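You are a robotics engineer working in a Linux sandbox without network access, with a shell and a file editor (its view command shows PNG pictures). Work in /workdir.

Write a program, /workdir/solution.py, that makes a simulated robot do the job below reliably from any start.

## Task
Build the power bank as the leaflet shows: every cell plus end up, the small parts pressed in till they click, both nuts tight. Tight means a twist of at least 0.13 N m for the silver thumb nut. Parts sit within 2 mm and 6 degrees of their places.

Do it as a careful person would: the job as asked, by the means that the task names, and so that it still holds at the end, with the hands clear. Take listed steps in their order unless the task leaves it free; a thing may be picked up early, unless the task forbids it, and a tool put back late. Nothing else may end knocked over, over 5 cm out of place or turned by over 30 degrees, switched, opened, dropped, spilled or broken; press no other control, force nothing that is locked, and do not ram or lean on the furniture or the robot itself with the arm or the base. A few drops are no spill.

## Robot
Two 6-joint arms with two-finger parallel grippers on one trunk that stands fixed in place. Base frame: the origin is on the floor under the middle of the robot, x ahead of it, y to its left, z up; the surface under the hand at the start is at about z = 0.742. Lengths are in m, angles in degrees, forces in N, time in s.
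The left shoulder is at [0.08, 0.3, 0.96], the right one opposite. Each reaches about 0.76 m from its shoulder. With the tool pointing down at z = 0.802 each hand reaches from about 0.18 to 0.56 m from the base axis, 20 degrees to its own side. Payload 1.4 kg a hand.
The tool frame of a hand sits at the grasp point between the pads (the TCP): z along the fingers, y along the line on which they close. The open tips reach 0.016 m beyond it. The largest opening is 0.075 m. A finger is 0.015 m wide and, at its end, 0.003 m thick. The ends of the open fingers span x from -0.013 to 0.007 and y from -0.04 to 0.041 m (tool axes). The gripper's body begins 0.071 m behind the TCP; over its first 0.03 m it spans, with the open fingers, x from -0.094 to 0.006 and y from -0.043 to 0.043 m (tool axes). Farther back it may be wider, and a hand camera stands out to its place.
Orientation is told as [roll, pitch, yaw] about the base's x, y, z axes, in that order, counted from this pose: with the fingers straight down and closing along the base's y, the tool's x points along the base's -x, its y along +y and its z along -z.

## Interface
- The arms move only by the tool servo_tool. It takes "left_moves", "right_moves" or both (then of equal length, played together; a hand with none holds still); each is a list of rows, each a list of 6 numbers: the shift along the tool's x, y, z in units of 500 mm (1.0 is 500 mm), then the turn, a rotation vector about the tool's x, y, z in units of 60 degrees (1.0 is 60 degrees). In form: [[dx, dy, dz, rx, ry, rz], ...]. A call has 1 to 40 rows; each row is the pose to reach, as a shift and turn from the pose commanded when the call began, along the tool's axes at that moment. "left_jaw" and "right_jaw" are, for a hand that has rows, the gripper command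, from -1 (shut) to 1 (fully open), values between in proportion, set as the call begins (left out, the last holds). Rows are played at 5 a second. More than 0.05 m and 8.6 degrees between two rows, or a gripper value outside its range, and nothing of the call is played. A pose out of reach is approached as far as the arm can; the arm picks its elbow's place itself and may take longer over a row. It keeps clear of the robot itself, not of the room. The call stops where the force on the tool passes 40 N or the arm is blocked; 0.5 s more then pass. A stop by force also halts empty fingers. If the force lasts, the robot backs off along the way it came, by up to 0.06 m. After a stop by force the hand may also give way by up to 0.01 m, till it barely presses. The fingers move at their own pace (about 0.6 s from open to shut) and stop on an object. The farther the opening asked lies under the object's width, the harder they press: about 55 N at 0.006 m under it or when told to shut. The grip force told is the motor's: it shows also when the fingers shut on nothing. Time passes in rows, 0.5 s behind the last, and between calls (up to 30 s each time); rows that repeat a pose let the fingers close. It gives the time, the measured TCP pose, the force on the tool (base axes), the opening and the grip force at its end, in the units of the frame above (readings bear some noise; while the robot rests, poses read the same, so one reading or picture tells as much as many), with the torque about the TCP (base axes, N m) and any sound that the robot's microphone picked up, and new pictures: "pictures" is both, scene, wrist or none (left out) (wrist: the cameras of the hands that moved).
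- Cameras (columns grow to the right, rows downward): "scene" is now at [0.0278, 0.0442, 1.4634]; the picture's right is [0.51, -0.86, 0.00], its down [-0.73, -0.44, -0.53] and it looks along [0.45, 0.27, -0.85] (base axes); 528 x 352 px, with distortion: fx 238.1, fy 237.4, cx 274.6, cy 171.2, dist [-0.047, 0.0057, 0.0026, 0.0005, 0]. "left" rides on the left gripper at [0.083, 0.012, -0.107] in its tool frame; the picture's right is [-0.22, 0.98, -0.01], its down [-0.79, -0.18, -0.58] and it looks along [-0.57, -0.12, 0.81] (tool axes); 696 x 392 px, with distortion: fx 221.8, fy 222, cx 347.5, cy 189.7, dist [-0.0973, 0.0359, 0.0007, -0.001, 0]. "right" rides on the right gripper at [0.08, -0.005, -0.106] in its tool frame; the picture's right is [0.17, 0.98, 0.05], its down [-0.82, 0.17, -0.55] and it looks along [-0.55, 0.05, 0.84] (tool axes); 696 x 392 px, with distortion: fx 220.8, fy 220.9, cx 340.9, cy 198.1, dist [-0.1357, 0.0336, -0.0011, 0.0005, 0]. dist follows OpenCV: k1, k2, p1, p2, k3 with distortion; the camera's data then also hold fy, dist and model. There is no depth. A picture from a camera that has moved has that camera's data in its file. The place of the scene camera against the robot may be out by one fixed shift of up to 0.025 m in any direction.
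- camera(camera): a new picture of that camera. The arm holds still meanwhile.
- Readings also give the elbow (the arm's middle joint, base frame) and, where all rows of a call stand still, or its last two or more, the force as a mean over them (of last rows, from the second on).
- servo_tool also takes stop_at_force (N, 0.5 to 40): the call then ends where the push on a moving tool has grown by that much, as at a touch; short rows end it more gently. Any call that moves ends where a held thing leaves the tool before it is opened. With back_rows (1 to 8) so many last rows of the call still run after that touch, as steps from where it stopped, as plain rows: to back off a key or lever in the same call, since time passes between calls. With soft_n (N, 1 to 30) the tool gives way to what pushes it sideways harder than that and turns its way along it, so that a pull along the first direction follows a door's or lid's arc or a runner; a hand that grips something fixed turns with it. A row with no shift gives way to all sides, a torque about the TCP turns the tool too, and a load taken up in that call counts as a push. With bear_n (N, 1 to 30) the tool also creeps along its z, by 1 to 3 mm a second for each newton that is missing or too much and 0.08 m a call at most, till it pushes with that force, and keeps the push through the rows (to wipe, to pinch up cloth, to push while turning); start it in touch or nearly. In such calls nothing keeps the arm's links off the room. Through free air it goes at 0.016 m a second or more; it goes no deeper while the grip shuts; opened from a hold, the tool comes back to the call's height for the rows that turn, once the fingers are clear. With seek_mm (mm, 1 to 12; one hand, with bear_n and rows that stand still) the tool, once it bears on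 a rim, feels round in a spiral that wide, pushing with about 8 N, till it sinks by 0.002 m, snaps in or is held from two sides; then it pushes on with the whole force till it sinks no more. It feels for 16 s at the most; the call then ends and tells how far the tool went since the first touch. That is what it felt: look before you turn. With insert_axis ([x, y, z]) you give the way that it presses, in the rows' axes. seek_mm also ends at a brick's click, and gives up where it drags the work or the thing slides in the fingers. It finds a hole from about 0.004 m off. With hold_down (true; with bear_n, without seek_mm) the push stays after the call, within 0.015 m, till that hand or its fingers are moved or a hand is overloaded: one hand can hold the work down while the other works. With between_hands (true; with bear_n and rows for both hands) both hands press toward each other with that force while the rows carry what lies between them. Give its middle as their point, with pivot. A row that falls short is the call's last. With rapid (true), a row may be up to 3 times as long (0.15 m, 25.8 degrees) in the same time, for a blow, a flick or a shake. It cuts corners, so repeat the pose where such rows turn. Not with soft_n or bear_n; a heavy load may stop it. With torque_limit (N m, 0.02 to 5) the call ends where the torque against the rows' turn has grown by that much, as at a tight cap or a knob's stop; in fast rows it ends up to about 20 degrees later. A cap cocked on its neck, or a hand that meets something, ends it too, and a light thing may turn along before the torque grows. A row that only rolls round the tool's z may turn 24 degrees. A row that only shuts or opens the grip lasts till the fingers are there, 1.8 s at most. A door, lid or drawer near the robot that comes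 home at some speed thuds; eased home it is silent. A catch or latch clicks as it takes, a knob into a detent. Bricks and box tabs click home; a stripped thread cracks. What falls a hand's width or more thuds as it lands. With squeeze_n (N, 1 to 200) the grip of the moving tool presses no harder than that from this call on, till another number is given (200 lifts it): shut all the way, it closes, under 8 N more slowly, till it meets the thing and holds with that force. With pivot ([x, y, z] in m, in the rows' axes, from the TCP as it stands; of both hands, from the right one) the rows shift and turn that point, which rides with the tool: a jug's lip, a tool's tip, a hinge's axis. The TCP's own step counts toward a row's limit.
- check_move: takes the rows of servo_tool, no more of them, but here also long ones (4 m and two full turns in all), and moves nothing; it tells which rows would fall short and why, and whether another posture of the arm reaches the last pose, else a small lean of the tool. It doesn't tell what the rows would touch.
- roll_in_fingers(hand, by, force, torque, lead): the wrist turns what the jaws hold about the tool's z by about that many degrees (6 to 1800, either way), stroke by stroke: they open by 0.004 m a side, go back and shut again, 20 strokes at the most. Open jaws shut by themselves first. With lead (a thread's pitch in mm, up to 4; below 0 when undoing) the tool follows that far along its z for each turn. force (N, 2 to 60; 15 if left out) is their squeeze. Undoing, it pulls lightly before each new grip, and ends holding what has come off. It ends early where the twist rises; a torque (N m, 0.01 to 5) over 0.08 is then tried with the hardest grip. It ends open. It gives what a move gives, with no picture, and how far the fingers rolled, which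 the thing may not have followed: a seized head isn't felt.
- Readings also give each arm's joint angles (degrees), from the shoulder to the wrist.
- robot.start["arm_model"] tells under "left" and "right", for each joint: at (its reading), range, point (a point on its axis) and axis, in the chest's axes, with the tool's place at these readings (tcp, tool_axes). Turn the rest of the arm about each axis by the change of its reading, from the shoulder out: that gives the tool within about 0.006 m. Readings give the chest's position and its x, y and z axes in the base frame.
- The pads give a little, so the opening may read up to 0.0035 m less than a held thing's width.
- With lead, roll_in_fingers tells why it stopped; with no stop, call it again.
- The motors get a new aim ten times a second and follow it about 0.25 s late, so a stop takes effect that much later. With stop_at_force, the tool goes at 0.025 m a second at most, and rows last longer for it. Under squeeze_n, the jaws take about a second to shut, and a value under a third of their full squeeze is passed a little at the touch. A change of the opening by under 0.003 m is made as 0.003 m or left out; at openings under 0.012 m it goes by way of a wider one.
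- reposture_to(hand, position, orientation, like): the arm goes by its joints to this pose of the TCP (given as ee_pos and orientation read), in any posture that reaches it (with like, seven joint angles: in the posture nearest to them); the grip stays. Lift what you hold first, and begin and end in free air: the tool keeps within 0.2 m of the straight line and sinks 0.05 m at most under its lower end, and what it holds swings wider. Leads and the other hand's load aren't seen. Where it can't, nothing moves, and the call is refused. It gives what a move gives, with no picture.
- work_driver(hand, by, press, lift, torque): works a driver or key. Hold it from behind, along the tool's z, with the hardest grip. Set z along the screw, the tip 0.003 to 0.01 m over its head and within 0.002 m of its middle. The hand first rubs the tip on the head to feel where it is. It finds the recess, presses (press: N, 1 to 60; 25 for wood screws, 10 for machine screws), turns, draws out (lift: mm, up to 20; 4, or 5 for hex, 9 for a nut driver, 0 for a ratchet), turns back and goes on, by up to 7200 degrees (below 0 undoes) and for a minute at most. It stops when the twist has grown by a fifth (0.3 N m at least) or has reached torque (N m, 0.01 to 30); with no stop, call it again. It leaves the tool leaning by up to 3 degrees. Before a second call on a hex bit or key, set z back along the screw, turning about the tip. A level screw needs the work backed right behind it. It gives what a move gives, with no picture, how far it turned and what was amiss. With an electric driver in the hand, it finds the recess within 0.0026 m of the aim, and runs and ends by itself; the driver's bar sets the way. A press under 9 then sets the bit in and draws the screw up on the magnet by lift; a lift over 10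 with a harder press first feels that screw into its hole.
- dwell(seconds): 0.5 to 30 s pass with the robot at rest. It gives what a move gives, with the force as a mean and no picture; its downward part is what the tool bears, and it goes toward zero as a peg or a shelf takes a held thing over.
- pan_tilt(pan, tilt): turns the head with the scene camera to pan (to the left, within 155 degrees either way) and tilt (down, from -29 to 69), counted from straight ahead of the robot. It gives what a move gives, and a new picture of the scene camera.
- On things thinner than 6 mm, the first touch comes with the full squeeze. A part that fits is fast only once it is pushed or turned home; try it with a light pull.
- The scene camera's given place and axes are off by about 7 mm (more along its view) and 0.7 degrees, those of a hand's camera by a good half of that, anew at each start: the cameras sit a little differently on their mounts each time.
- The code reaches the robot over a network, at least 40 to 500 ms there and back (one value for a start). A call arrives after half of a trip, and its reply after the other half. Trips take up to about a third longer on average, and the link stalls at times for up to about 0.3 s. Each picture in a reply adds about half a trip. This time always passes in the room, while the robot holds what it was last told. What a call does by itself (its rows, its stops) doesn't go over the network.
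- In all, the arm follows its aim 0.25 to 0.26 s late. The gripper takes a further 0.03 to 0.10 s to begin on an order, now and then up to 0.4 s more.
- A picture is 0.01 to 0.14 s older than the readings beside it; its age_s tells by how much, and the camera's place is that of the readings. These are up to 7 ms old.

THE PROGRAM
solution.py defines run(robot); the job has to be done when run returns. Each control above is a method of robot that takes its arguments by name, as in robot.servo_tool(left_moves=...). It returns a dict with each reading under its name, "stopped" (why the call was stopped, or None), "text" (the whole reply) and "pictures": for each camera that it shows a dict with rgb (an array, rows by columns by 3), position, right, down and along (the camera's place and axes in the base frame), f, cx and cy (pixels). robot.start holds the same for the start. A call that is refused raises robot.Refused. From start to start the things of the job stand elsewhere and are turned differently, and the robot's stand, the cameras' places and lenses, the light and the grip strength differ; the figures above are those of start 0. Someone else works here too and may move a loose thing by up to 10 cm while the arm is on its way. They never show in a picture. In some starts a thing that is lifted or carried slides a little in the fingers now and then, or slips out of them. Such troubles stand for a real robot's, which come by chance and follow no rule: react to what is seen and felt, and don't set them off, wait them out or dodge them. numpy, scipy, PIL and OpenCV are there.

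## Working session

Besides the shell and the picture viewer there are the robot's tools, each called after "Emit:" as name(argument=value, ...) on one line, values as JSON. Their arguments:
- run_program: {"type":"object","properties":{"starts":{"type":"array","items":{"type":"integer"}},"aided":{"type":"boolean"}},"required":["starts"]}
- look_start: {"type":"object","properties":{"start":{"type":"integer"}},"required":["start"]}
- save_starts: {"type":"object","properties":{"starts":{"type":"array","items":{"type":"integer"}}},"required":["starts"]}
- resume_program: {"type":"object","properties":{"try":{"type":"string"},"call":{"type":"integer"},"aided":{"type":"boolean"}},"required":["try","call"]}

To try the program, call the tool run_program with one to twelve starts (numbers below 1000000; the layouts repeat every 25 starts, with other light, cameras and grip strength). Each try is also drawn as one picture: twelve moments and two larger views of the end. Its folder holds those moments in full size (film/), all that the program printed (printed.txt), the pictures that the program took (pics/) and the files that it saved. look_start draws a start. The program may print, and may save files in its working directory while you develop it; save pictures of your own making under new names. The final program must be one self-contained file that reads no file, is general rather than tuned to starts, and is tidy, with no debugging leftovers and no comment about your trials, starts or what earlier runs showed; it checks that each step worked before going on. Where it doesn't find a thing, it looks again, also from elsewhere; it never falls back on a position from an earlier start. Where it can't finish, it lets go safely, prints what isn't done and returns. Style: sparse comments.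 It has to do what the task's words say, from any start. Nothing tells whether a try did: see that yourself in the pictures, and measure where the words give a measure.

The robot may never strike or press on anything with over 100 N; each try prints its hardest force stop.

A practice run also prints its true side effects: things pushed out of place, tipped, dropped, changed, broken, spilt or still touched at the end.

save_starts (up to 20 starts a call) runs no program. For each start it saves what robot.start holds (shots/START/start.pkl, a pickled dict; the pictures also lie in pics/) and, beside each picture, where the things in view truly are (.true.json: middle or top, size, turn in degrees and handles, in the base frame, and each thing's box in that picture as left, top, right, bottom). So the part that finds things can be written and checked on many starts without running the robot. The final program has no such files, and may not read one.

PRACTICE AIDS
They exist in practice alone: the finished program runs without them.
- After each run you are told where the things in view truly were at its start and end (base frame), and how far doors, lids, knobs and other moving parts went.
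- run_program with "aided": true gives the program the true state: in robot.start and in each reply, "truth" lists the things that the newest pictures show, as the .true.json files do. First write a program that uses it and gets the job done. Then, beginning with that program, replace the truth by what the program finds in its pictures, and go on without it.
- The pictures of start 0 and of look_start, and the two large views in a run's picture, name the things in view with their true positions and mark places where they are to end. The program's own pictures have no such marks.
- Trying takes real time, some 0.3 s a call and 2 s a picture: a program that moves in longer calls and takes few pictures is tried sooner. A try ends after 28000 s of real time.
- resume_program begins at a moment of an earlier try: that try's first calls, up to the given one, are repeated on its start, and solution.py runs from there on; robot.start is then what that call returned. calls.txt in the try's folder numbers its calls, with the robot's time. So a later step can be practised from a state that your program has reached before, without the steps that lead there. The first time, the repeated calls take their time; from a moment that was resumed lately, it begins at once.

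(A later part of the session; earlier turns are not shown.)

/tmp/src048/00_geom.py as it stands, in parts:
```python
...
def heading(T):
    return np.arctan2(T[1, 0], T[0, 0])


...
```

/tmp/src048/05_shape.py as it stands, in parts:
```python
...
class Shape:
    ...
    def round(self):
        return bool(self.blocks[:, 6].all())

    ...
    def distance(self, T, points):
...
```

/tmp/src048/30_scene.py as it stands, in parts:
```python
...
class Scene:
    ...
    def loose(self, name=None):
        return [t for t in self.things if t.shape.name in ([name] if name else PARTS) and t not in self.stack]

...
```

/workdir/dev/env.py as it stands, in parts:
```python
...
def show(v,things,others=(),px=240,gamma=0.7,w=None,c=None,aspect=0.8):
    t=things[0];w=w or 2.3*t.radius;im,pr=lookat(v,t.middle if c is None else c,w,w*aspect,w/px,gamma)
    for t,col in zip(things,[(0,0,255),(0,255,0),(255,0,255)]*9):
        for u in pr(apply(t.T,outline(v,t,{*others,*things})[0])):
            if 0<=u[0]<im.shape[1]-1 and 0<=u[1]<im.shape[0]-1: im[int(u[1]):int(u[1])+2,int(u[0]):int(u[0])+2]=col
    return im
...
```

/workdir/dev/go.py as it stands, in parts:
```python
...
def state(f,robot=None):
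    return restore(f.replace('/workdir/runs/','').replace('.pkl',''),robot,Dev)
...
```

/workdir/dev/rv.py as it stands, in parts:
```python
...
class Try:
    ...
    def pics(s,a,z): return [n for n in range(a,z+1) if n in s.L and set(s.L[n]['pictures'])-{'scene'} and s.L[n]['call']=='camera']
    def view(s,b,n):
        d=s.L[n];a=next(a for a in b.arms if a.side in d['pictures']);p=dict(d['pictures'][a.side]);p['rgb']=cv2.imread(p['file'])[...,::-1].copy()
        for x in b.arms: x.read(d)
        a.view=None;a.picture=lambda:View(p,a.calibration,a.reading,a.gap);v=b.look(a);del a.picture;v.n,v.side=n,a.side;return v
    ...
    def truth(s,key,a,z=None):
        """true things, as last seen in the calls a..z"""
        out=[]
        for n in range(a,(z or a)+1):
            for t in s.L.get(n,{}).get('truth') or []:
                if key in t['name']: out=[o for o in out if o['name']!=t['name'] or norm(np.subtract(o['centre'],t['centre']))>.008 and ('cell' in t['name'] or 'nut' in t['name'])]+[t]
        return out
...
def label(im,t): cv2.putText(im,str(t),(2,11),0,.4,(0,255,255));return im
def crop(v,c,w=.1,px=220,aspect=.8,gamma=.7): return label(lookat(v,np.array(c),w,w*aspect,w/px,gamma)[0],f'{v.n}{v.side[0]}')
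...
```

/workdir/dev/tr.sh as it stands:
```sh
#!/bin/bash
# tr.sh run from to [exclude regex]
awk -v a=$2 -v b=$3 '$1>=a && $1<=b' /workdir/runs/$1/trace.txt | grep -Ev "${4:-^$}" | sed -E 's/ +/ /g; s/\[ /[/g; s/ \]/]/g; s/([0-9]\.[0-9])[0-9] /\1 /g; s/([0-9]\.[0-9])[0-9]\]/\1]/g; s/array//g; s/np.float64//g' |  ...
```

View /workdir/v/a.png

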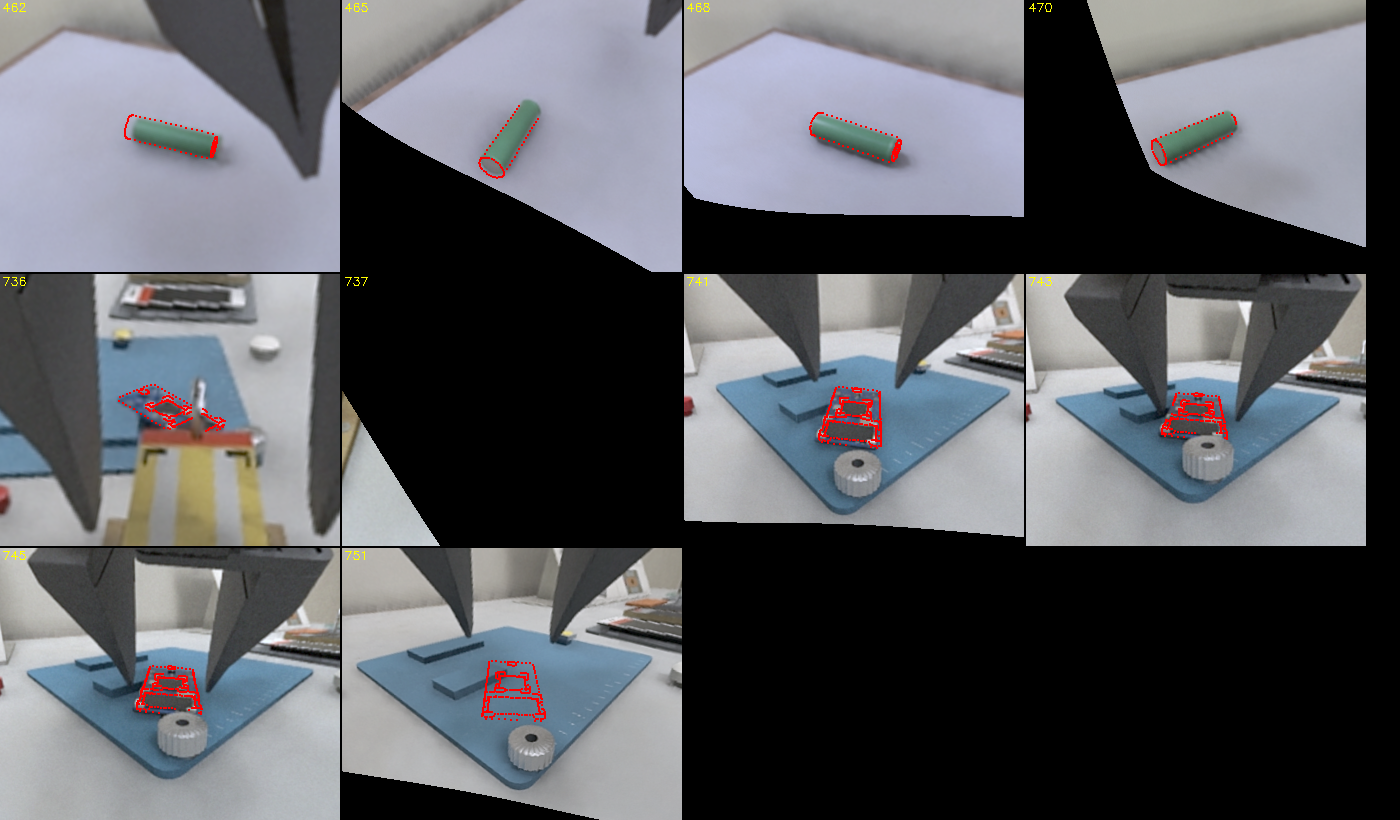

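```bash
cd /workdir; ls shots | tr '\n' ' '; ls shots/4 shots/4/pics; dev/r <<'E'
t=Try('048.204');b=t.state(470);s=b.scene;c=s.loose('green cell')[0]
print(s.holder.middle,heading(s.holder.T)/DEG,[(x.shape.name,x.T[:3,3].round(2),round(heading(x.T)/DEG),x.shape.distance(x.T,c.middle)) for x in s.boards])
print([ (x['name'],x['centre'],x['yaw']) for x in t.truth('',0,45) if 'leaf' in x['name'] or 'mat' in x['name'] or 'jig' in x['name'] or 'block' in x['name']])
t=Try('048.205')
for n in range(745,750): print(n,t.L[n]['call'],t.L[n]['right_finger_gap'],t.L[n]['right_gripper_force'])
E
W=170 dev/tr.sh 048_start205 566 637 'trim|ADV|lies' | grep miss
```

```text
0 1 10 1003 11 12 13 14 15 16 17 18 19 2 20 21 22 23 24 25 28 3 4 47 5 50003 53 6 7 8 9 shots/4:
pics
start.pkl

shots/4/pics:
000_left.json
000_left.png
000_left.true.json
000_right.json
000_right.png
000_right.true.json
000_scene.json
000_scene.png
000_scene.true.json
[ 0.49 -0.11  0.81] -106.75196076195944 [('leaflet', array([ 0.7 , -0.28,  0.87]), -104, np.float64(0.4077148902683497)), ('wall', array([0.06, 0.3 , 0.96]), -18, np.float64(0.029448788076721383))]
[('white port block', [0.303, -0.194, 0.757], -57.0)]
745 camera 0.0465 0.0
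746 servo_tool 0.0333 7.9
747 servo_tool 0.026 24.0
748 reposture_to 0.0257 28.2
749 servo_tool 0.0257 28.6
571 miss [0.8 -2.5 8.1] 13.5 69
573 miss [-0.1 -0.4 -5.1] 8.5 67
575 miss [-0.7 0.7 -4.1] 6.9 69
577 miss [-2.0 0.7 -5.0] 8.3 67
579 miss [2.3 -1.2 5.6] 9.4 70
581 miss [-2.8 0.9 -3.2] 5.4 70
604 miss [-1.1 1.5 0.5] 1.6 0
606 miss [-2.4 -0.1 -5.1] 2.0 0
608 miss [1.0 0.0 5.1] 0.9 0
623 miss [1.5 -1.3 7.7] 12.9 0
625 miss [5.1 -0.5 7.6] 12.8 0
627 miss [4.2 0.9 7.0] 11.7 0
629 miss [4.4 -0.1 7.3] 12.3 0
631 miss [4.3 -0.1 6.9] 11.6 0
633 miss [4.4 -0.0 6.8] 11.4 0
```

```bash
cd /workdir; dev/r <<'E'
t=Try('048.205');b=t.state(566);c=b.scene.loose('charge board')[0];p=b.scene.loose('contact plate')[0]
ims=[]
for n in 569,571,573,579,581,588:
    if n in t.pics(n,n): v=t.view(b,n);ims+=[crop(v,c.middle,.13,340)]
for n in range(570,584): d=t.L[n];print(n,d['call'],d['left_joint angles'],d['left_force'],d['left_finger_gap'],[(x['centre'],x['tilt'],x['yaw']) for x in t.truth('charge',n)])
b=t.state(619);p=b.scene.loose('contact plate')[0];c=b.scene.loose('charge board')[0]
for n in 621,623,633:
    v=t.view(b,n);ims+=[label(show(v,[p,c],b.scene.things,340,w=.18),n)]
out(ims[:16])
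E
```

```text
570 servo_tool [30.3, 75.1, 0.0, 39.3, 23.6, 94.6, 6.7] [-0.9, 1.3, 0.0] 0.0666 [([0.63, -0.017, 0.746], 0, 122.0)]
571 camera [30.3, 75.1, 0.0, 39.3, 23.6, 94.6, 6.7] [-0.9, 1.3, 0.0] 0.0666 [([0.63, -0.017, 0.746], 0, 122.0)]
572 servo_tool [30.2, 76.4, 0.0, 39.4, 22.8, 94.7, 6.9] [-5.2, 3.4, 0.5] 0.0666 [([0.63, -0.017, 0.746], 0, 122.0)]
573 camera [30.2, 76.4, 0.0, 39.4, 22.8, 94.7, 6.9] [-5.2, 3.4, 0.5] 0.0666 [([0.63, -0.017, 0.746], 0, 122.0)]
574 servo_tool [30.3, 76.0, 0.0, 40.0, 22.7, 95.0, 7.0] [-2.1, 0.9, 0.4] 0.0666 [([0.63, -0.017, 0.746], 0, 122.0)]
575 camera [30.3, 76.0, 0.0, 40.0, 22.7, 95.0, 7.0] [-2.1, 0.9, 0.4] 0.0666 [([0.63, -0.017, 0.746], 0, 122.0)]
576 servo_tool [30.2, 75.7, 0.0, 40.6, 22.5, 94.8, 6.8] [-2.3, 2.3, 0.2] 0.0666 [([0.63, -0.017, 0.746], 0, 122.0)]
577 camera [30.2, 75.7, 0.0, 40.6, 22.5, 94.8, 6.8] [-2.3, 2.3, 0.2] 0.0666 [([0.63, -0.017, 0.746], 0, 122.0)]
578 servo_tool [30.1, 75.4, 0.0, 39.4, 23.0, 94.8, 6.8] [7.6, -3.7, -1.4] 0.0666 [([0.63, -0.017, 0.746], 0, 122.0)]
579 camera [30.1, 75.4, 0.0, 39.4, 23.0, 94.8, 6.8] [7.6, -3.7, -1.4] 0.0666 [([0.63, -0.017, 0.746], 0, 122.0)]
580 servo_tool [30.2, 75.4, 0.0, 40.8, 22.8, 94.8, 7.0] [-7.8, 4.0, 1.0] 0.0666 [([0.63, -0.017, 0.746], 0, 122.0)]
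581 camera [30.2, 75.4, 0.0, 40.8, 22.8, 94.8, 7.0] [-7.8, 4.0, 1.0] 0.0666 [([0.63, -0.017, 0.746], 0, 122.0)]
582 servo_tool [30.3, 75.3, 0.0, 39.9, 23.0, 94.9, 7.0] [-1.9, 0.7, -0.5] 0.0 [([0.629, -0.018, 0.746], 0, 136.0)]
583 servo_tool [30.3, 75.3, 0.0, 39.9, 23.0, 94.9, 7.0] [-0.9, 0.7, 0.8] 0.0 [([0.629, -0.018, 0.746], 0, 136.0)]
```

View /workdir/v/a.png

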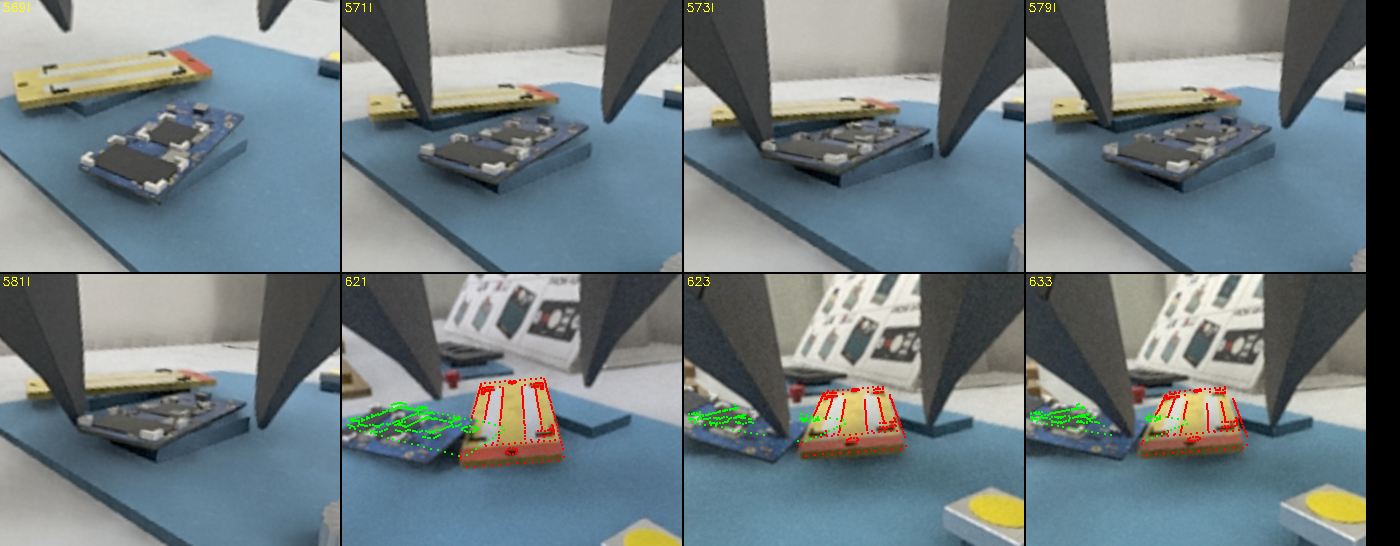

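```bash
cd /workdir; wc -l src/*; cat src/00_geom.py src/02_calib.py src/40_arm.py
```

```text
   172 src/00_geom.py
    34 src/02_calib.py
   301 src/05_shape.py
   152 src/10_view.py
   223 src/20_map.py
   176 src/25_fit.py
   307 src/30_scene.py
   146 src/40_arm.py
   227 src/50_rig.py
   569 src/60_grasp.py
   318 src/70_job.py
  2625 total
"""Builds the power bank with two arms, guided by the hand cameras."""
import collections
import contextlib
import functools
import heapq
import itertools

import cv2
import numpy as np
import scipy.sparse as sparse
from scipy import linalg
from scipy.spatial import cKDTree
from scipy.spatial.distance import cdist
from scipy.spatial.transform import Rotation

cv2.setNumThreads(1)

MM = 0.001
DEG = np.pi / 180
UP = np.array([0.0, 0.0, 1.0])
TABLE_GUESS = 0.742
RANDOM = np.random.default_rng(0)


class Trouble(Exception):
    """A step did not work out."""


# ---------------------------------------------------------------- geometry

def rot(axis, angle):
    angle = np.asarray(angle, float)
    i, j = (axis + 1) % 3, (axis + 2) % 3
    R = np.zeros(angle.shape + (3, 3))
    R[..., axis, axis] = 1
    R[..., i, i] = R[..., j, j] = np.cos(angle)
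    R[..., j, i] = np.sin(angle)
    R[..., i, j] = -np.sin(angle)
    return R


def pose(R=np.eye(3), p=(0, 0, 0)):
    R, p = np.asarray(R), np.asarray(p)
    T = np.zeros(np.broadcast_shapes(R.shape[:-2], p.shape[:-1]) + (4, 4))
    T[..., :3, :3], T[..., :3, 3], T[..., 3, 3] = R, p, 1
    return T


def shift(x=0.0, y=0.0, z=0.0):
    return pose(p=(x, y, z))


def spin(axis, angle):
    return pose(rot(axis, angle))


def inv(T):
    R = np.swapaxes(T[..., :3, :3], -1, -2)
    return pose(R, -(R @ T[..., :3, 3:])[..., 0])


def apply(T, points):
    points = np.asarray(points, float)
    if T.ndim == 2:
        return points @ T[:3, :3].T + T[:3, 3]
    return points @ np.swapaxes(T[..., :3, :3], -1, -2) + T[..., None, :3, 3]


def nudge(d):
    return pose(cv2.Rodrigues(np.asarray(d[3:6], float))[0], d[:3])


def offset(A, B):
    """Shift and rotation vector that lead from pose A to pose B, in A's axes."""
    D = inv(A) @ B
    return np.r_[D[:3, 3], Rotation.from_matrix(D[:3, :3]).as_rotvec()]


def about(point, R):
    return pose(R, point - R @ point)


def skew(v):
    S = np.zeros(v.shape[:-1] + (3, 3))
    S[..., 2, 1], S[..., 0, 2], S[..., 1, 0] = v[..., 0], v[..., 1], v[..., 2]
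    return S - np.swapaxes(S, -1, -2)


def norm(v):
    return np.sqrt((np.asarray(v) ** 2).sum(-1))


def unit(v):
    return v / (norm(v)[..., None] + 1e-12)


def adjoint(T):
    R = T[:3, :3]
    return np.block([[R, skew(T[:3, 3]) @ R], [0 * R, R]])


def wrap(angle, period=2 * np.pi):
    return (angle + period / 2) % period - period / 2


def heading(T):
    return np.arctan2(T[1, 0], T[0, 0])


def tool_axes(yaw, tilt, roll=0.0):
    """Fingers down, leaned by tilt away from the camera towards the direction yaw."""
    return rot(2, yaw) @ rot(0, roll) @ rot(1, np.pi - np.asarray(tilt))


# ---------------------------------------------------------------- arm kinematics

UPPER, FORE, CRANK = 0.264, np.hypot(0.245, 0.06), np.arctan2(0.06, 0.245)
SHOULDER, WRIST = 0.02, 0.074
HAND = np.array([0.044, 0.0, 0.1663])


def chain(base, q):
    """Tool pose, and a point and the axis of every joint."""
    Z = rot(2, q[0])
    slopes = q[1], q[1] + q[2] - CRANK, q[1] + q[2] + q[3]
    points = [base, base + SHOULDER * Z[:, 0]]
    for length, slope in zip((UPPER, FORE, WRIST), slopes):
        points.append(points[-1] + length * (np.sin(slope) * Z[:, 0] + np.cos(slope) * UP))
    W = Z @ rot(1, slopes[2]) @ rot(0, q[4])
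    R = W @ rot(2, q[5])
    axes = [UP, Z[:, 1], Z[:, 1], Z[:, 1], W[:, 0], W[:, 2]]
    return pose(R, points[-1] + R @ HAND), np.array(points + points[-1:]), np.array(axes)


def forward(base, q):
    return chain(base, q)[0]


def jacobian(base, q, point=None):
    T, points, axes = chain(base, q)
    return np.c_[np.cross(axes, (T[:3, 3] if point is None else point) - points), axes].T


def inverse(base, T):
    """Joint angles for tool poses; out of reach, the elbow is straight."""
    R = T[..., :3, :3]
    W = T[..., :3, 3] - R @ HAND - base
    q1 = np.arctan2(W[..., 1], W[..., 0])
    M = rot(2, -q1) @ R
    q5 = -np.arcsin(np.clip(M[..., 1, 2], -1, 1))
    q6 = np.arctan2(M[..., 1, 0], M[..., 1, 1])
    slope = np.arctan2(M[..., 0, 2], M[..., 2, 2]) % (2 * np.pi)
    r = np.hypot(W[..., 0], W[..., 1]) - SHOULDER - WRIST * np.sin(slope)
    z = W[..., 2] - WRIST * np.cos(slope)
    c = (r * r + z * z - UPPER ** 2 - FORE ** 2) / (2 * UPPER * FORE)
    bend = np.arccos(np.clip(c, -1, 1))
    q2 = np.arctan2(r, z) - np.arctan2(FORE * np.sin(bend), UPPER + FORE * np.cos(bend))
    return np.stack([q1, q2, bend + CRANK, slope - q2 - bend - CRANK, q5, q6], -1)


def joint_room(q):
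    low, high = DEG * np.array([[-100, -60, 22, -88, -88, -118], [100, 118, 154, 88, 88, 118]])
    return (np.minimum(q - low, high - q) * [1, 1, 0.5, 1, 1, 1]).min(-1)


def gravity_torque(base, q):
    T, P, axes = chain(base, q)
    centres = np.array([(P[1] + P[2]) / 2, (P[2] + P[3]) / 2, P[4], P[4] + 0.03 * axes[5],
                        apply(T, [-0.035, 0, -0.09])])
    weights = -9.81 * np.array([1.47, 0.98, 0.47, 0.4, 0.7]) * (np.arange(1, 6) >= np.arange(6)[:, None])
    levers = weights @ centres - weights.sum(1)[:, None] * P
    return (np.cross(levers, UP) * axes).sum(1)


class Calibration:
    """Where a hand and its camera truly are for given joint readings."""

    PLAY = DEG * np.array([0.12, 0.05, 0.05, 0.08, 0.1, 0.1])
    FLOOR = np.diag(np.repeat([0.3 * MM, 0.04 * DEG], 3) ** 2)

    def __init__(self, base, mount):
        self.base, self.given_mount = base, mount
        # Per joint: offset, sag per newton metre, backlash. Then the camera's place on its bracket.
        self.prior = DEG * np.r_[np.zeros(6), 0, 0.05, 0.05, 0.2, 0.3, 0.3, np.zeros(3), 0.1, 0.08, 0.05, np.zeros(6)]
        self.spread = np.r_[DEG * np.r_[np.full(6, 3.0), np.repeat([0.03, 0.2], 3), np.repeat([0.01, 0.1], 3)],
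                            np.repeat([3.5 * MM, 0.25 * DEG], 3)]
        self.values, self.cov = self.prior.copy(), np.diag(self.spread ** 2)
        self.last_lesson, self.white, self.stand = np.zeros(6), np.full(3, 150.0), np.eye(4)

    @property
    def mount(self):
        return self.given_mount @ nudge(self.values[18:])

    def causes(self, q):
        load = gravity_torque(self.base, q + self.values[:6])
        return np.c_[np.eye(6), np.diag(load), np.diag(np.tanh(load / [1, 1, 1, 0.05, 0.05, 0.02]))]

    def error(self, q):
        return self.causes(q) @ self.values[:18]

    def camera(self, q):
        """The camera's pose, its derivative by the values, and its scatter."""
        true = q + self.error(q)
        T = forward(self.base, true) @ self.mount
        J = np.kron(np.eye(2), T[:3, :3].T) @ jacobian(self.base, true, T[:3, 3])
        return self.stand @ T, np.c_[J @ self.causes(q), np.eye(6)], (J * self.PLAY ** 2) @ J.T + self.FLOOR


# ---------------------------------------------------------------- moving an arm

SHOULDER_ONLY, WRIST_ONLY = np.eye(6)[1], np.arange(6) > 2


class Arm:
    """An arm driven joint by joint. Its angles are true ones, unless they are called readings."""

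    STICTION = DEG * np.array([0.4, 1.0, -0.9, 0.65, 0.6, 0.55])
    DRAG = DEG * np.array([0.25, 0.9, 0.5, 0.5, 0.45, 0.38])
    STIFFNESS = np.array([75, 70, 70, 15, 10, 10])

    def __init__(self, robot, side):
        self.robot, self.side, self.outward = robot, side, 1 if side == "left" else -1
        self.base = np.array([0.06, 0.3 * self.outward, 0.96])
        self.read(robot.start)
        self.command, self.aim = self.read_pose, self.reading
        self.calibration = Calibration(self.base, inv(self.read_pose) @ camera_pose(robot.start["pictures"][side]))
        self.lens = Lens(robot.start["pictures"][side])
        self.bias, self.residual = DEG * np.array([0, -0.25, 0, 0, 0, 0]), np.eye(4)
        self.held, self.grip, self.width, self.heard, self.view = None, None, 0.0, "", None
        self.rest, self.partner, self.sure_grip = self.reading, None, None

    def read(self, reply):
        angles, s = DEG * np.array(reply[self.side + "_joint angles"]), -self.outward
        self.reading = (angles[[0, 1, 3, 4, 5, 6]] - [0, 0, 0, 0, np.pi / 2, 0]) * [s, 1, 1, 1, s, s]
        R = Rotation.from_euler("xyz", reply[self.side + "_orientation"], degrees=True).as_matrix()
        self.read_pose = pose(R * [-1, 1, -1], reply[self.side + "_ee_pos"])
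        self.gap = reply[self.side + "_finger_gap"]
        self.force, self.torque = np.array(reply[self.side + "_force"]), np.array(reply[self.side + "_ft_torque"])

    @property
    def clicked(self):
        return "snap" in self.heard or "click" in self.heard

    @property
    def q(self):
        return self.reading + self.calibration.error(self.reading)

    @property
    def tool(self):
        return self.tool_at(self.q)

    def tool_at(self, q):
        return self.calibration.stand @ forward(self.base, q) @ self.residual

    def joints(self, T):
        return inverse(self.base, inv(self.calibration.stand) @ T @ inv(self.residual))

    def beside(self, centre, aside=55, distance=0.245, lean=10, turn=0, z=1.0):
        """The joints for a pose whose bearing lies outward of the centre's; left to itself, the pose of rest."""
        s = self.outward
        bearing = s * min(s * np.arctan2(*(centre - self.base)[1::-1]) + aside * DEG, (55 if distance < 0.25 else 40) * DEG)
        place = (*(self.base + distance * rot(2, bearing)[:, 0])[:2], z)
        return self.joints(pose(tool_axes(bearing + s * turn * DEG, lean * DEG), place))

    def room(self, q):
        return np.minimum(joint_room(q), joint_room(q - self.calibration.values[:6]))

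    def aim_for(self, q):
        return q - self.calibration.error(q - self.calibration.values[:6]) + self.bias

    def line(self, T, step=6 * MM):
        """Joint angles along a straight way of the tool."""
        move = offset(self.tool, T)
        count = int(max(norm(move[:3]), 0.15 * norm(move[3:])) / step) + 1
        return self.joints(self.tool @ nudges(np.linspace(0 * move, move, count + 1)[1:]))

    def towards(self, T):
        """The small joint step that brings the tool to the pose, damped where the arm is stretched."""
        weights = np.repeat([1, 0.15], 3)
        J = jacobian(self.base, self.q) * weights[:, None]
        error = (offset(self.tool, T).reshape(2, 3) @ self.tool[:3, :3].T).ravel() * weights
        return np.linalg.solve(J.T @ J + 0.025 ** 2 * np.eye(6), J.T @ error)

    def swung(self, q, height):
        """The joints after the shoulder alone has raised the tool."""
        return q + SHOULDER_ONLY * height / jacobian(self.base, q)[2, 1]

    def yielding(self, q, point, force):
        """How far the aims must lie beyond the joints to exert the force at the point."""
        return force @ jacobian(self.base, q, point)[:3] / self.STIFFNESS

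    def hand(self, gap=None, load=None):
        """Balls that cover the hand, its camera and a load, in the tool's frame."""
        shape, grip = load or (self.held and self.held.shape, self.grip)
        parts = [gripper_balls(round(self.gap if gap is None else gap, 3)), moved(self.calibration.mount, CAMERA_BALLS)]
        return np.concatenate(parts + ([moved(grip, shape.balls())] if shape else []))

    def balls(self, q, hand):
        T, joints, _ = chain(self.base, q)
        links = [np.c_[np.linspace(joints[k], joints[k + 1], 6), [radius] * 6] for k, radius in ((1, 0.06), (2, 0.06), (3, 0.05))]
        return moved(self.calibration.stand, np.concatenate(links + [moved(T @ self.residual, hand)]))

    def play(self, aims, gap=None, **options):
        """Sends the motors through the given aims; returns why that was cut short, if it was."""
        steps, self.view = [(self.aim, self.command)], None
        for aim in aims:
            start, move = steps[-1][0], offset(steps[-1][1], forward(self.base, aim))
            count = int(max(norm(move[:3]) / 0.028, norm(move[3:]) / (8 * DEG), abs(aim - start)[:5].max() / (4 * DEG))) + 1
            steps += [(a, forward(self.base, a)) for a in np.linspace(start, aim, count + 1)[1:]]
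        if gap is not None:
            options[self.side + "_jaw"] = float(np.clip(gap / 0.0375 - 1, -1, 1))
        for k in range(1, len(steps), 40):
            rows = [(offset(self.command, T) / np.repeat([0.5, 60 * DEG], 3)).tolist() for _, T in steps[k:k + 40]]
            reply = self.robot.servo_tool(**{self.side + "_moves": rows}, **options)
            self.aim, self.command = steps[k:k + 40][-1]
            self.read(reply)
            self.heard += str(reply.get("heard") or "")
            if reply["stopped"] or "out of reach" in reply["text"]:
                trace("STOP", reply["stopped"], reply["text"].partition("out of reach")[2][:150])
                self.let_up(reply)
                return reply["stopped"] or f"the {self.side} arm fell short"
        return None

    def let_up(self, reply):
        """Commands the pose that is read, so that the command is known again."""
        for arm in (self, self.partner)[:2 if reply["stopped"] else 1]:
            arm.read(reply)
            arm.aim, arm.command = arm.reading, arm.read_pose
        with contextlib.suppress(self.robot.Refused):
            self.read(self.robot.reposture_to(hand=self.side, position=reply[self.side + "_ee_pos"],
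                                              orientation=reply[self.side + "_orientation"],
                                              like=reply[self.side + "_joint angles"]))

    def trail(self, path):
        """Aims that lead the joints along the path in spite of their friction."""
        path = np.array([self.q, *path])
        leads = self.DRAG * np.tanh((path[1:] - path[np.maximum(np.arange(len(path) - 1) - 4, 0)]) / (0.3 * DEG))
        return [self.aim_for(q) + lead for q, lead in zip(path[1:], leads)]

    def shiver(self, aim, joints=1.0, size=2.2, count=14):
        """A fading shiver, which leaves sticky joints at their aim."""
        return [aim + k * self.STICTION * joints for k in np.linspace(size, 0.6, count) * (-1) ** np.arange(count)] + [aim]

    def stir(self, aim, size, count=24):
        """A trembling of all joints about the aim, by which a part finds its way in."""
        swell = size * np.sin(np.linspace(0.5, np.pi, count)) ** 0.5
        phases = np.arange(count)[:, None] * [1.3, 3.1, 2.6, 1.9, 1.5, 2.2] + RANDOM.uniform(0, 7, 6)
        return aim + swell[:, None] * np.sin(phases) * self.STICTION * [0.7, 1, 0.7, 1, 1, 1]

    def picture(self):
        picture = self.robot.camera(camera=self.side)["pictures"][self.side]
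        return View(picture, self.calibration, self.reading, self.gap)
```

```bash
cd /workdir; cat src/50_rig.py
```

```text
# ---------------------------------------------------------------- two arms in the room

class Rig:
    """Moves both arms clear of things and of each other, and looks with their cameras."""

    CRUISE, CHEST_EDGE = 0.135, (0.145, 0.965)
    # Bearing from the work, distance from the shoulder, lean, turn and height of the first looks.
    SURVEY = [(55, 0.30, 5, 0, 0.93), (45, 0.46, 30, -20, 0.96), (22, 0.50, 25, -60, 0.92), (10, 0.42, -10, -95, 0.92),
              (20, 0.33, 0, 0, 0.98), (0, 0.36, 10, 50, 0.92), (-8, 0.46, 15, 85, 0.92), (-20, 0.45, 25, 35, 0.96),
              (0, 0.52, 40, 10, 0.925), (8, 0.40, 25, -10, 0.92)]

    def __init__(self, robot):
        self.robot, self.arms, self.scene = robot, [Arm(robot, side) for side in ("left", "right")], None
        self.arms[1].partner, self.arms[0].partner = self.arms
        self.last_seen, self.unsure, self.focus = None, [], None

    def work_centre(self, ahead):
        """Roughly the middle of the work, which lies to the left of the large blue mat."""
        view = View(self.robot.camera(camera="scene")["pictures"]["scene"])
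        tone = (view.rgb + 4.0) / np.median(view.rgb[100:250, 150:380] + 4.0, axis=(0, 1))
        v, u = np.nonzero((tone[..., 2] > 1.6 * tone[..., 0]) & (tone[..., 2] > 0.5))
        blue = view.on_level(np.c_[u, v], TABLE_GUESS)
        blue = blue[norm((blue - ahead)[:, :2]) < 0.45]
        if len(blue) < 300:
            return ahead
        mat = np.median(blue, axis=0)
        return mat + 0.2 * rot(2, 0.6 * np.arctan2(mat[1], mat[0]))[:, 1]

    def survey(self, centre, take):
        """Views from high over the whole work, which both arms take in turn from their rests."""
        views = []
        for arm in self.arms:
            for place in self.SURVEY:
                arm.play([arm.aim_for(arm.beside(centre, *place))] * 3, gap=0.02)
                views.append(take(arm))
            arm.play([arm.aim_for(arm.rest)])
        return views

    def clearance(self, arm, q, hand, skip=()):
        balls = arm.balls(q, hand)
        from_chest = (norm(np.maximum(balls[6:, [0, 2]] - self.CHEST_EDGE, 0)) - balls[6:, 3]).min()
        return min(from_chest, self.scene.clearance(balls, (*skip, *(a.held for a in self.arms))))

    @staticmethod
    def distance_from(arm):
        """A function that tells how far sets of balls are from the arm."""
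        theirs = arm.balls(arm.q, arm.hand())
        large, tree = theirs[theirs[:, 3] > 0.02], cKDTree(theirs[:, :3])

        def distance(points, radii):
            to_large = (cdist(points.reshape(-1, 3), large[:, :3]) - large[:, 3]).min(1).reshape(points.shape[:-1])
            return (np.minimum(to_large, tree.query(points, distance_upper_bound=0.13)[0] - 8 * MM) - radii).min(-1)

        return distance

    def apart(self, arm, hand):
        """A function that tells how far the arm would be from the other one."""
        distance, few = self.distance_from(arm.partner), np.r_[hand[::4], hand[hand[:, 3] > 0.02]]

        def apart(q):
            balls = arm.balls(q, few)
            return distance(balls[:, :3], balls[:, 3])

        return apart

    def rise(self, arm, q, hand, skip=()):
        """A way up to the cruising height, as straight as reach and room allow."""
        path, wanted = [q], min(self.clearance(arm, q, hand, skip), 0.012)
        choices = sorted(itertools.product((1, 0.5), (0, 0.3, 0.7, 1.2, -0.5), (0, 0.6, -0.6), (0, 2, 4, -3)),
                         key=lambda c: 1 - c[0] + abs(c[1]) + 2 * abs(c[2]) + abs(c[3]) / 3)
        while len(path) < 25:
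            T = arm.tool_at(path[-1])
            if (moved(T, hand) @ [0, 0, 1, -1]).min() > self.scene.level + self.CRUISE:
                break
            inward, step, best = unit((arm.base - T[:3, 3]) * [1, 1, 0]), min(4 + 2 * len(path), 20) * MM, (-9, None)
            side = np.cross(UP, inward)
            for up, back, aside, lean in choices:
                turn = about(T[:3, 3], cv2.Rodrigues(side * lean * step)[0])
                q = arm.joints(shift(*step * (up * UP + back * inward + aside * side)) @ turn @ T)
                if arm.room(q) >= min(arm.room(path[-1]), 2 * DEG):
                    best = max(best, (self.clearance(arm, q, hand, skip), q), key=lambda item: item[0])
                    if best[0] > wanted - 0.5 * MM:
                        break
            if best[1] is None:
                best = wanted, path[-1] - 2 * step * SHOULDER_ONLY
            wanted = min(max(wanted, best[0] - 4 * MM), 0.012)
            path.append(best[1])
        return path

    def route(self, arm, goal, hand, skip):
        """A free way for the arm, as the part that leaves the work and the rest, or None."""
        def between(a, b):
            return list(np.linspace(a, b, int(abs(b - a).max() / (2.4 * DEG)) + 2)[1:])

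        def free(q):
            return (apart(q) > distance and (moved(arm.tool_at(q), hand) @ [0, 0, 1, -1]).min() > self.scene.level + 0.05
                    and self.clearance(arm, q, hand) > room)

        apart = self.apart(arm, hand)
        distance = min(0.045, apart(arm.q) - 2 * MM)
        up, down = (list(itertools.takewhile(lambda q: apart(q) > distance, self.rise(arm, q, balls, skip)))
                    for q, balls in ((arm.q, arm.hand()), (goal, hand)))
        if not down or not up:
            return None
        room = min(0.02, self.clearance(arm, up[-1], hand) - 2 * MM) if goal is arm.rest else 0.02
        goals = [(q, down[:k][::-1]) for k, q in enumerate(down) if free(q)]
        tucked = [q + share * (arm.rest - q) * [0, 1, 1, 1, 1, 0] for q in (up[-1], down[-1]) for share in (0.2, 0.5, 1)]
        around = [q + RANDOM.normal(0, size * DEG, 6) for q in (up[-1], down[-1]) for size in np.linspace(4, 25, 15)]
        nodes = (goals or [(down[-1], down[:-1][::-1])]) + [(q, None) for q in tucked + around if arm.room(q) > 0 and free(q)]
        starts = [k for k, q in enumerate(up) if free(q)] or [len(up) - 1]
        queue, reached, order = [], set(), itertools.count()

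        def expand(cost, first, path):
            for k, (q, tail) in enumerate(nodes):
                total = cost + norm(q - (first + path)[-1])
                heapq.heappush(queue, (total + norm(q - goal), next(order), total, k, first, path))

        for k in starts:
            expand(norm(up[k] - up[0]), up[:k + 1], [])
        while queue:
            _, _, cost, k, first, path = heapq.heappop(queue)
            steps = between((first + path)[-1], nodes[k][0])
            if k not in reached and all(map(free, steps[:-1])):
                if nodes[k][1] is not None:
                    return first[1:], path + steps + nodes[k][1]
                reached.add(k)
                expand(cost, first, path + steps)
        return None

    def travel(self, arm, goal, gap=None, skip=()):
        hand, other = arm.hand(gap), arm.partner
        way = self.route(arm, goal, hand, skip)
        if way is None and goal is not arm.rest:
            for mover in (other, arm)[::1 if self.route(other, other.rest, other.hand(), ()) else -1]:
                if way is None:
                    self.park(mover)
                    way = self.route(arm, goal, hand, skip)
        if way is None:
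            raise Trouble(f"the {arm.side} arm finds no free way")
        up, onward = way
        if up and gap is not None:
            self.follow(arm, arm.trail(up))
            up = []
        aims = arm.trail(up + onward)
        self.follow(arm, aims + aims[-1:], gap=gap)

    def follow(self, arm, aims, **options):
        arm.partner.view = None
        stopped = arm.play(aims, **options)
        if arm.held and arm.gap < 0.6 * arm.width:
            thing, arm.held = arm.held, None
            thing.T = arm.tool @ arm.grip
            self.lose(thing, "slipped out of the fingers")
        if stopped:
            raise Trouble(stopped)

    def lose(self, thing, how):
        self.scene.things.remove(thing)
        self.last_seen = thing.middle
        raise Trouble(f"the {thing} {how}")

    def make_room(self, arm, path):
        if min(map(self.apart(arm, arm.hand()), path)) < 0.04:
            self.park(arm.partner)

    def park(self, arm):
        self.travel(arm, arm.rest)

    def look(self, arm):
        """A placed view from where the arm stands; it also tells where the hand truly is."""
        if arm.view is None:
            view = arm.view = arm.picture()
            view.mask_hand(2)
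            self.scene.landmarks.place(view)
            view.cov = view.cov + np.diag(np.repeat([0.05 * MM, 0.02 * DEG], 3) ** 2)
            if self.focus and view.support < 40:
                anchor(view, self.focus, [thing for thing in self.scene.things if thing is not self.focus])
            arm.residual = inv(arm.calibration.stand @ forward(arm.base, arm.q)) @ view.tool
        if arm.held:
            arm.held.T = arm.tool @ arm.grip
        arm.view.hands = self.hand_planes(arm.partner)
        return arm.view

    @staticmethod
    def hand_planes(arm):
        camera = apply(arm.calibration.mount, corners((-0.024, -0.024, -0.04), (0.024, 0.07, 0))[[0, 2, 4, 6, 1, 3, 5, 7]])
        return hull_planes(apply(arm.tool, np.r_[hand_hulls(arm.gap), [camera]])) + [0, 0, 0, 0.5 * MM]

    def watch(self, arm, points, eyes=(), slopes=(25, 60), near=0.13, skip=()):
        """Brings the arm's camera to where it sees the points well, across the sight of the given eyes."""
        middle, lens, hand = points.mean(0), arm.lens, arm.hand()
        own = hull_planes(hand_hulls(arm.gap)) + [0, 0, 0, 8 * MM]
        solids = np.concatenate([self.hand_planes(arm.partner)] + [
            thing.shape.planes(thing.T) - [0, 0, 0, MM] for thing in self.scene.things
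            if thing not in skip and norm(thing.middle - middle) < 0.15 + thing.radius])
        lean, turn, roll, distance, u, v = RANDOM.uniform((-15, -180, -25, near, 0.15, 0.12), (55, 180, 25, 0.4, 0.85, 0.85), (12000, 6)).T
        R = tool_axes(turn * DEG, lean * DEG, roll * DEG)
        sights = apply(arm.calibration.mount, unit(lens.rays(np.c_[u, v] * lens.size)) * distance[:, None])
        tools = np.r_[[arm.tool], pose(R, middle - (R @ sights[..., None])[..., 0])]
        q, cameras = arm.joints(tools), tools @ arm.calibration.mount
        ways = cameras[:, :3, 3] - middle
        slope = np.arcsin(unit(ways)[:, 2]) / DEG
        worth = (arm.room(q) > 5 * DEG) * np.exp(-abs(slope - np.clip(slope, *slopes)) / 15) / np.maximum(norm(ways), near)
        for eye in eyes:
            worth *= norm(np.cross(unit(ways), unit(eye - middle)))
        worth *= (tools[:, 2, 3] > self.scene.level + 0.075) * np.where(np.arange(len(q)), 1, 1.5)
        best, apart, order = (0.0, None), self.apart(arm, hand), np.argsort(-worth)[:np.count_nonzero(worth)][:3000]
        few = np.r_[hand[::40], hand[hand[:, 3] > 0.02], [(*-HAND, 0.05)]]
        spots = apply(tools[order], few[:, :3])
        order = order[(self.distance_from(arm.partner)(spots, few[:, 3]) > 0.065 - 0.02 * (order == 0))
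                      & ~self.scene.inside(spots - 0.02 * UP, None).any(-1)]
        for k in order[:500]:
            if worth[k] <= best[0]:
                break
            uv, eye = lens.project(apply(inv(cameras[k]), points)), cameras[k, :3, 3]
            seen = (abs(uv / lens.size - 0.5) < 0.45).all(1) & ~hidden(eye, points, solids)
            seen &= ~hidden(arm.calibration.mount[:3, 3], apply(inv(tools[k]), points), own)
            if (worth[k] * seen.mean() > best[0] and self.clearance(arm, q[k], hand) > 0.025 - 0.01 * (k == 0)
                    and apart(q[k]) > 0.06 - 0.015 * (k == 0)):
                best = worth[k] * seen.mean(), k
        if best[1] is None:
            return False
        if best[1]:
            self.travel(arm, q[best[1]])
        return True
```

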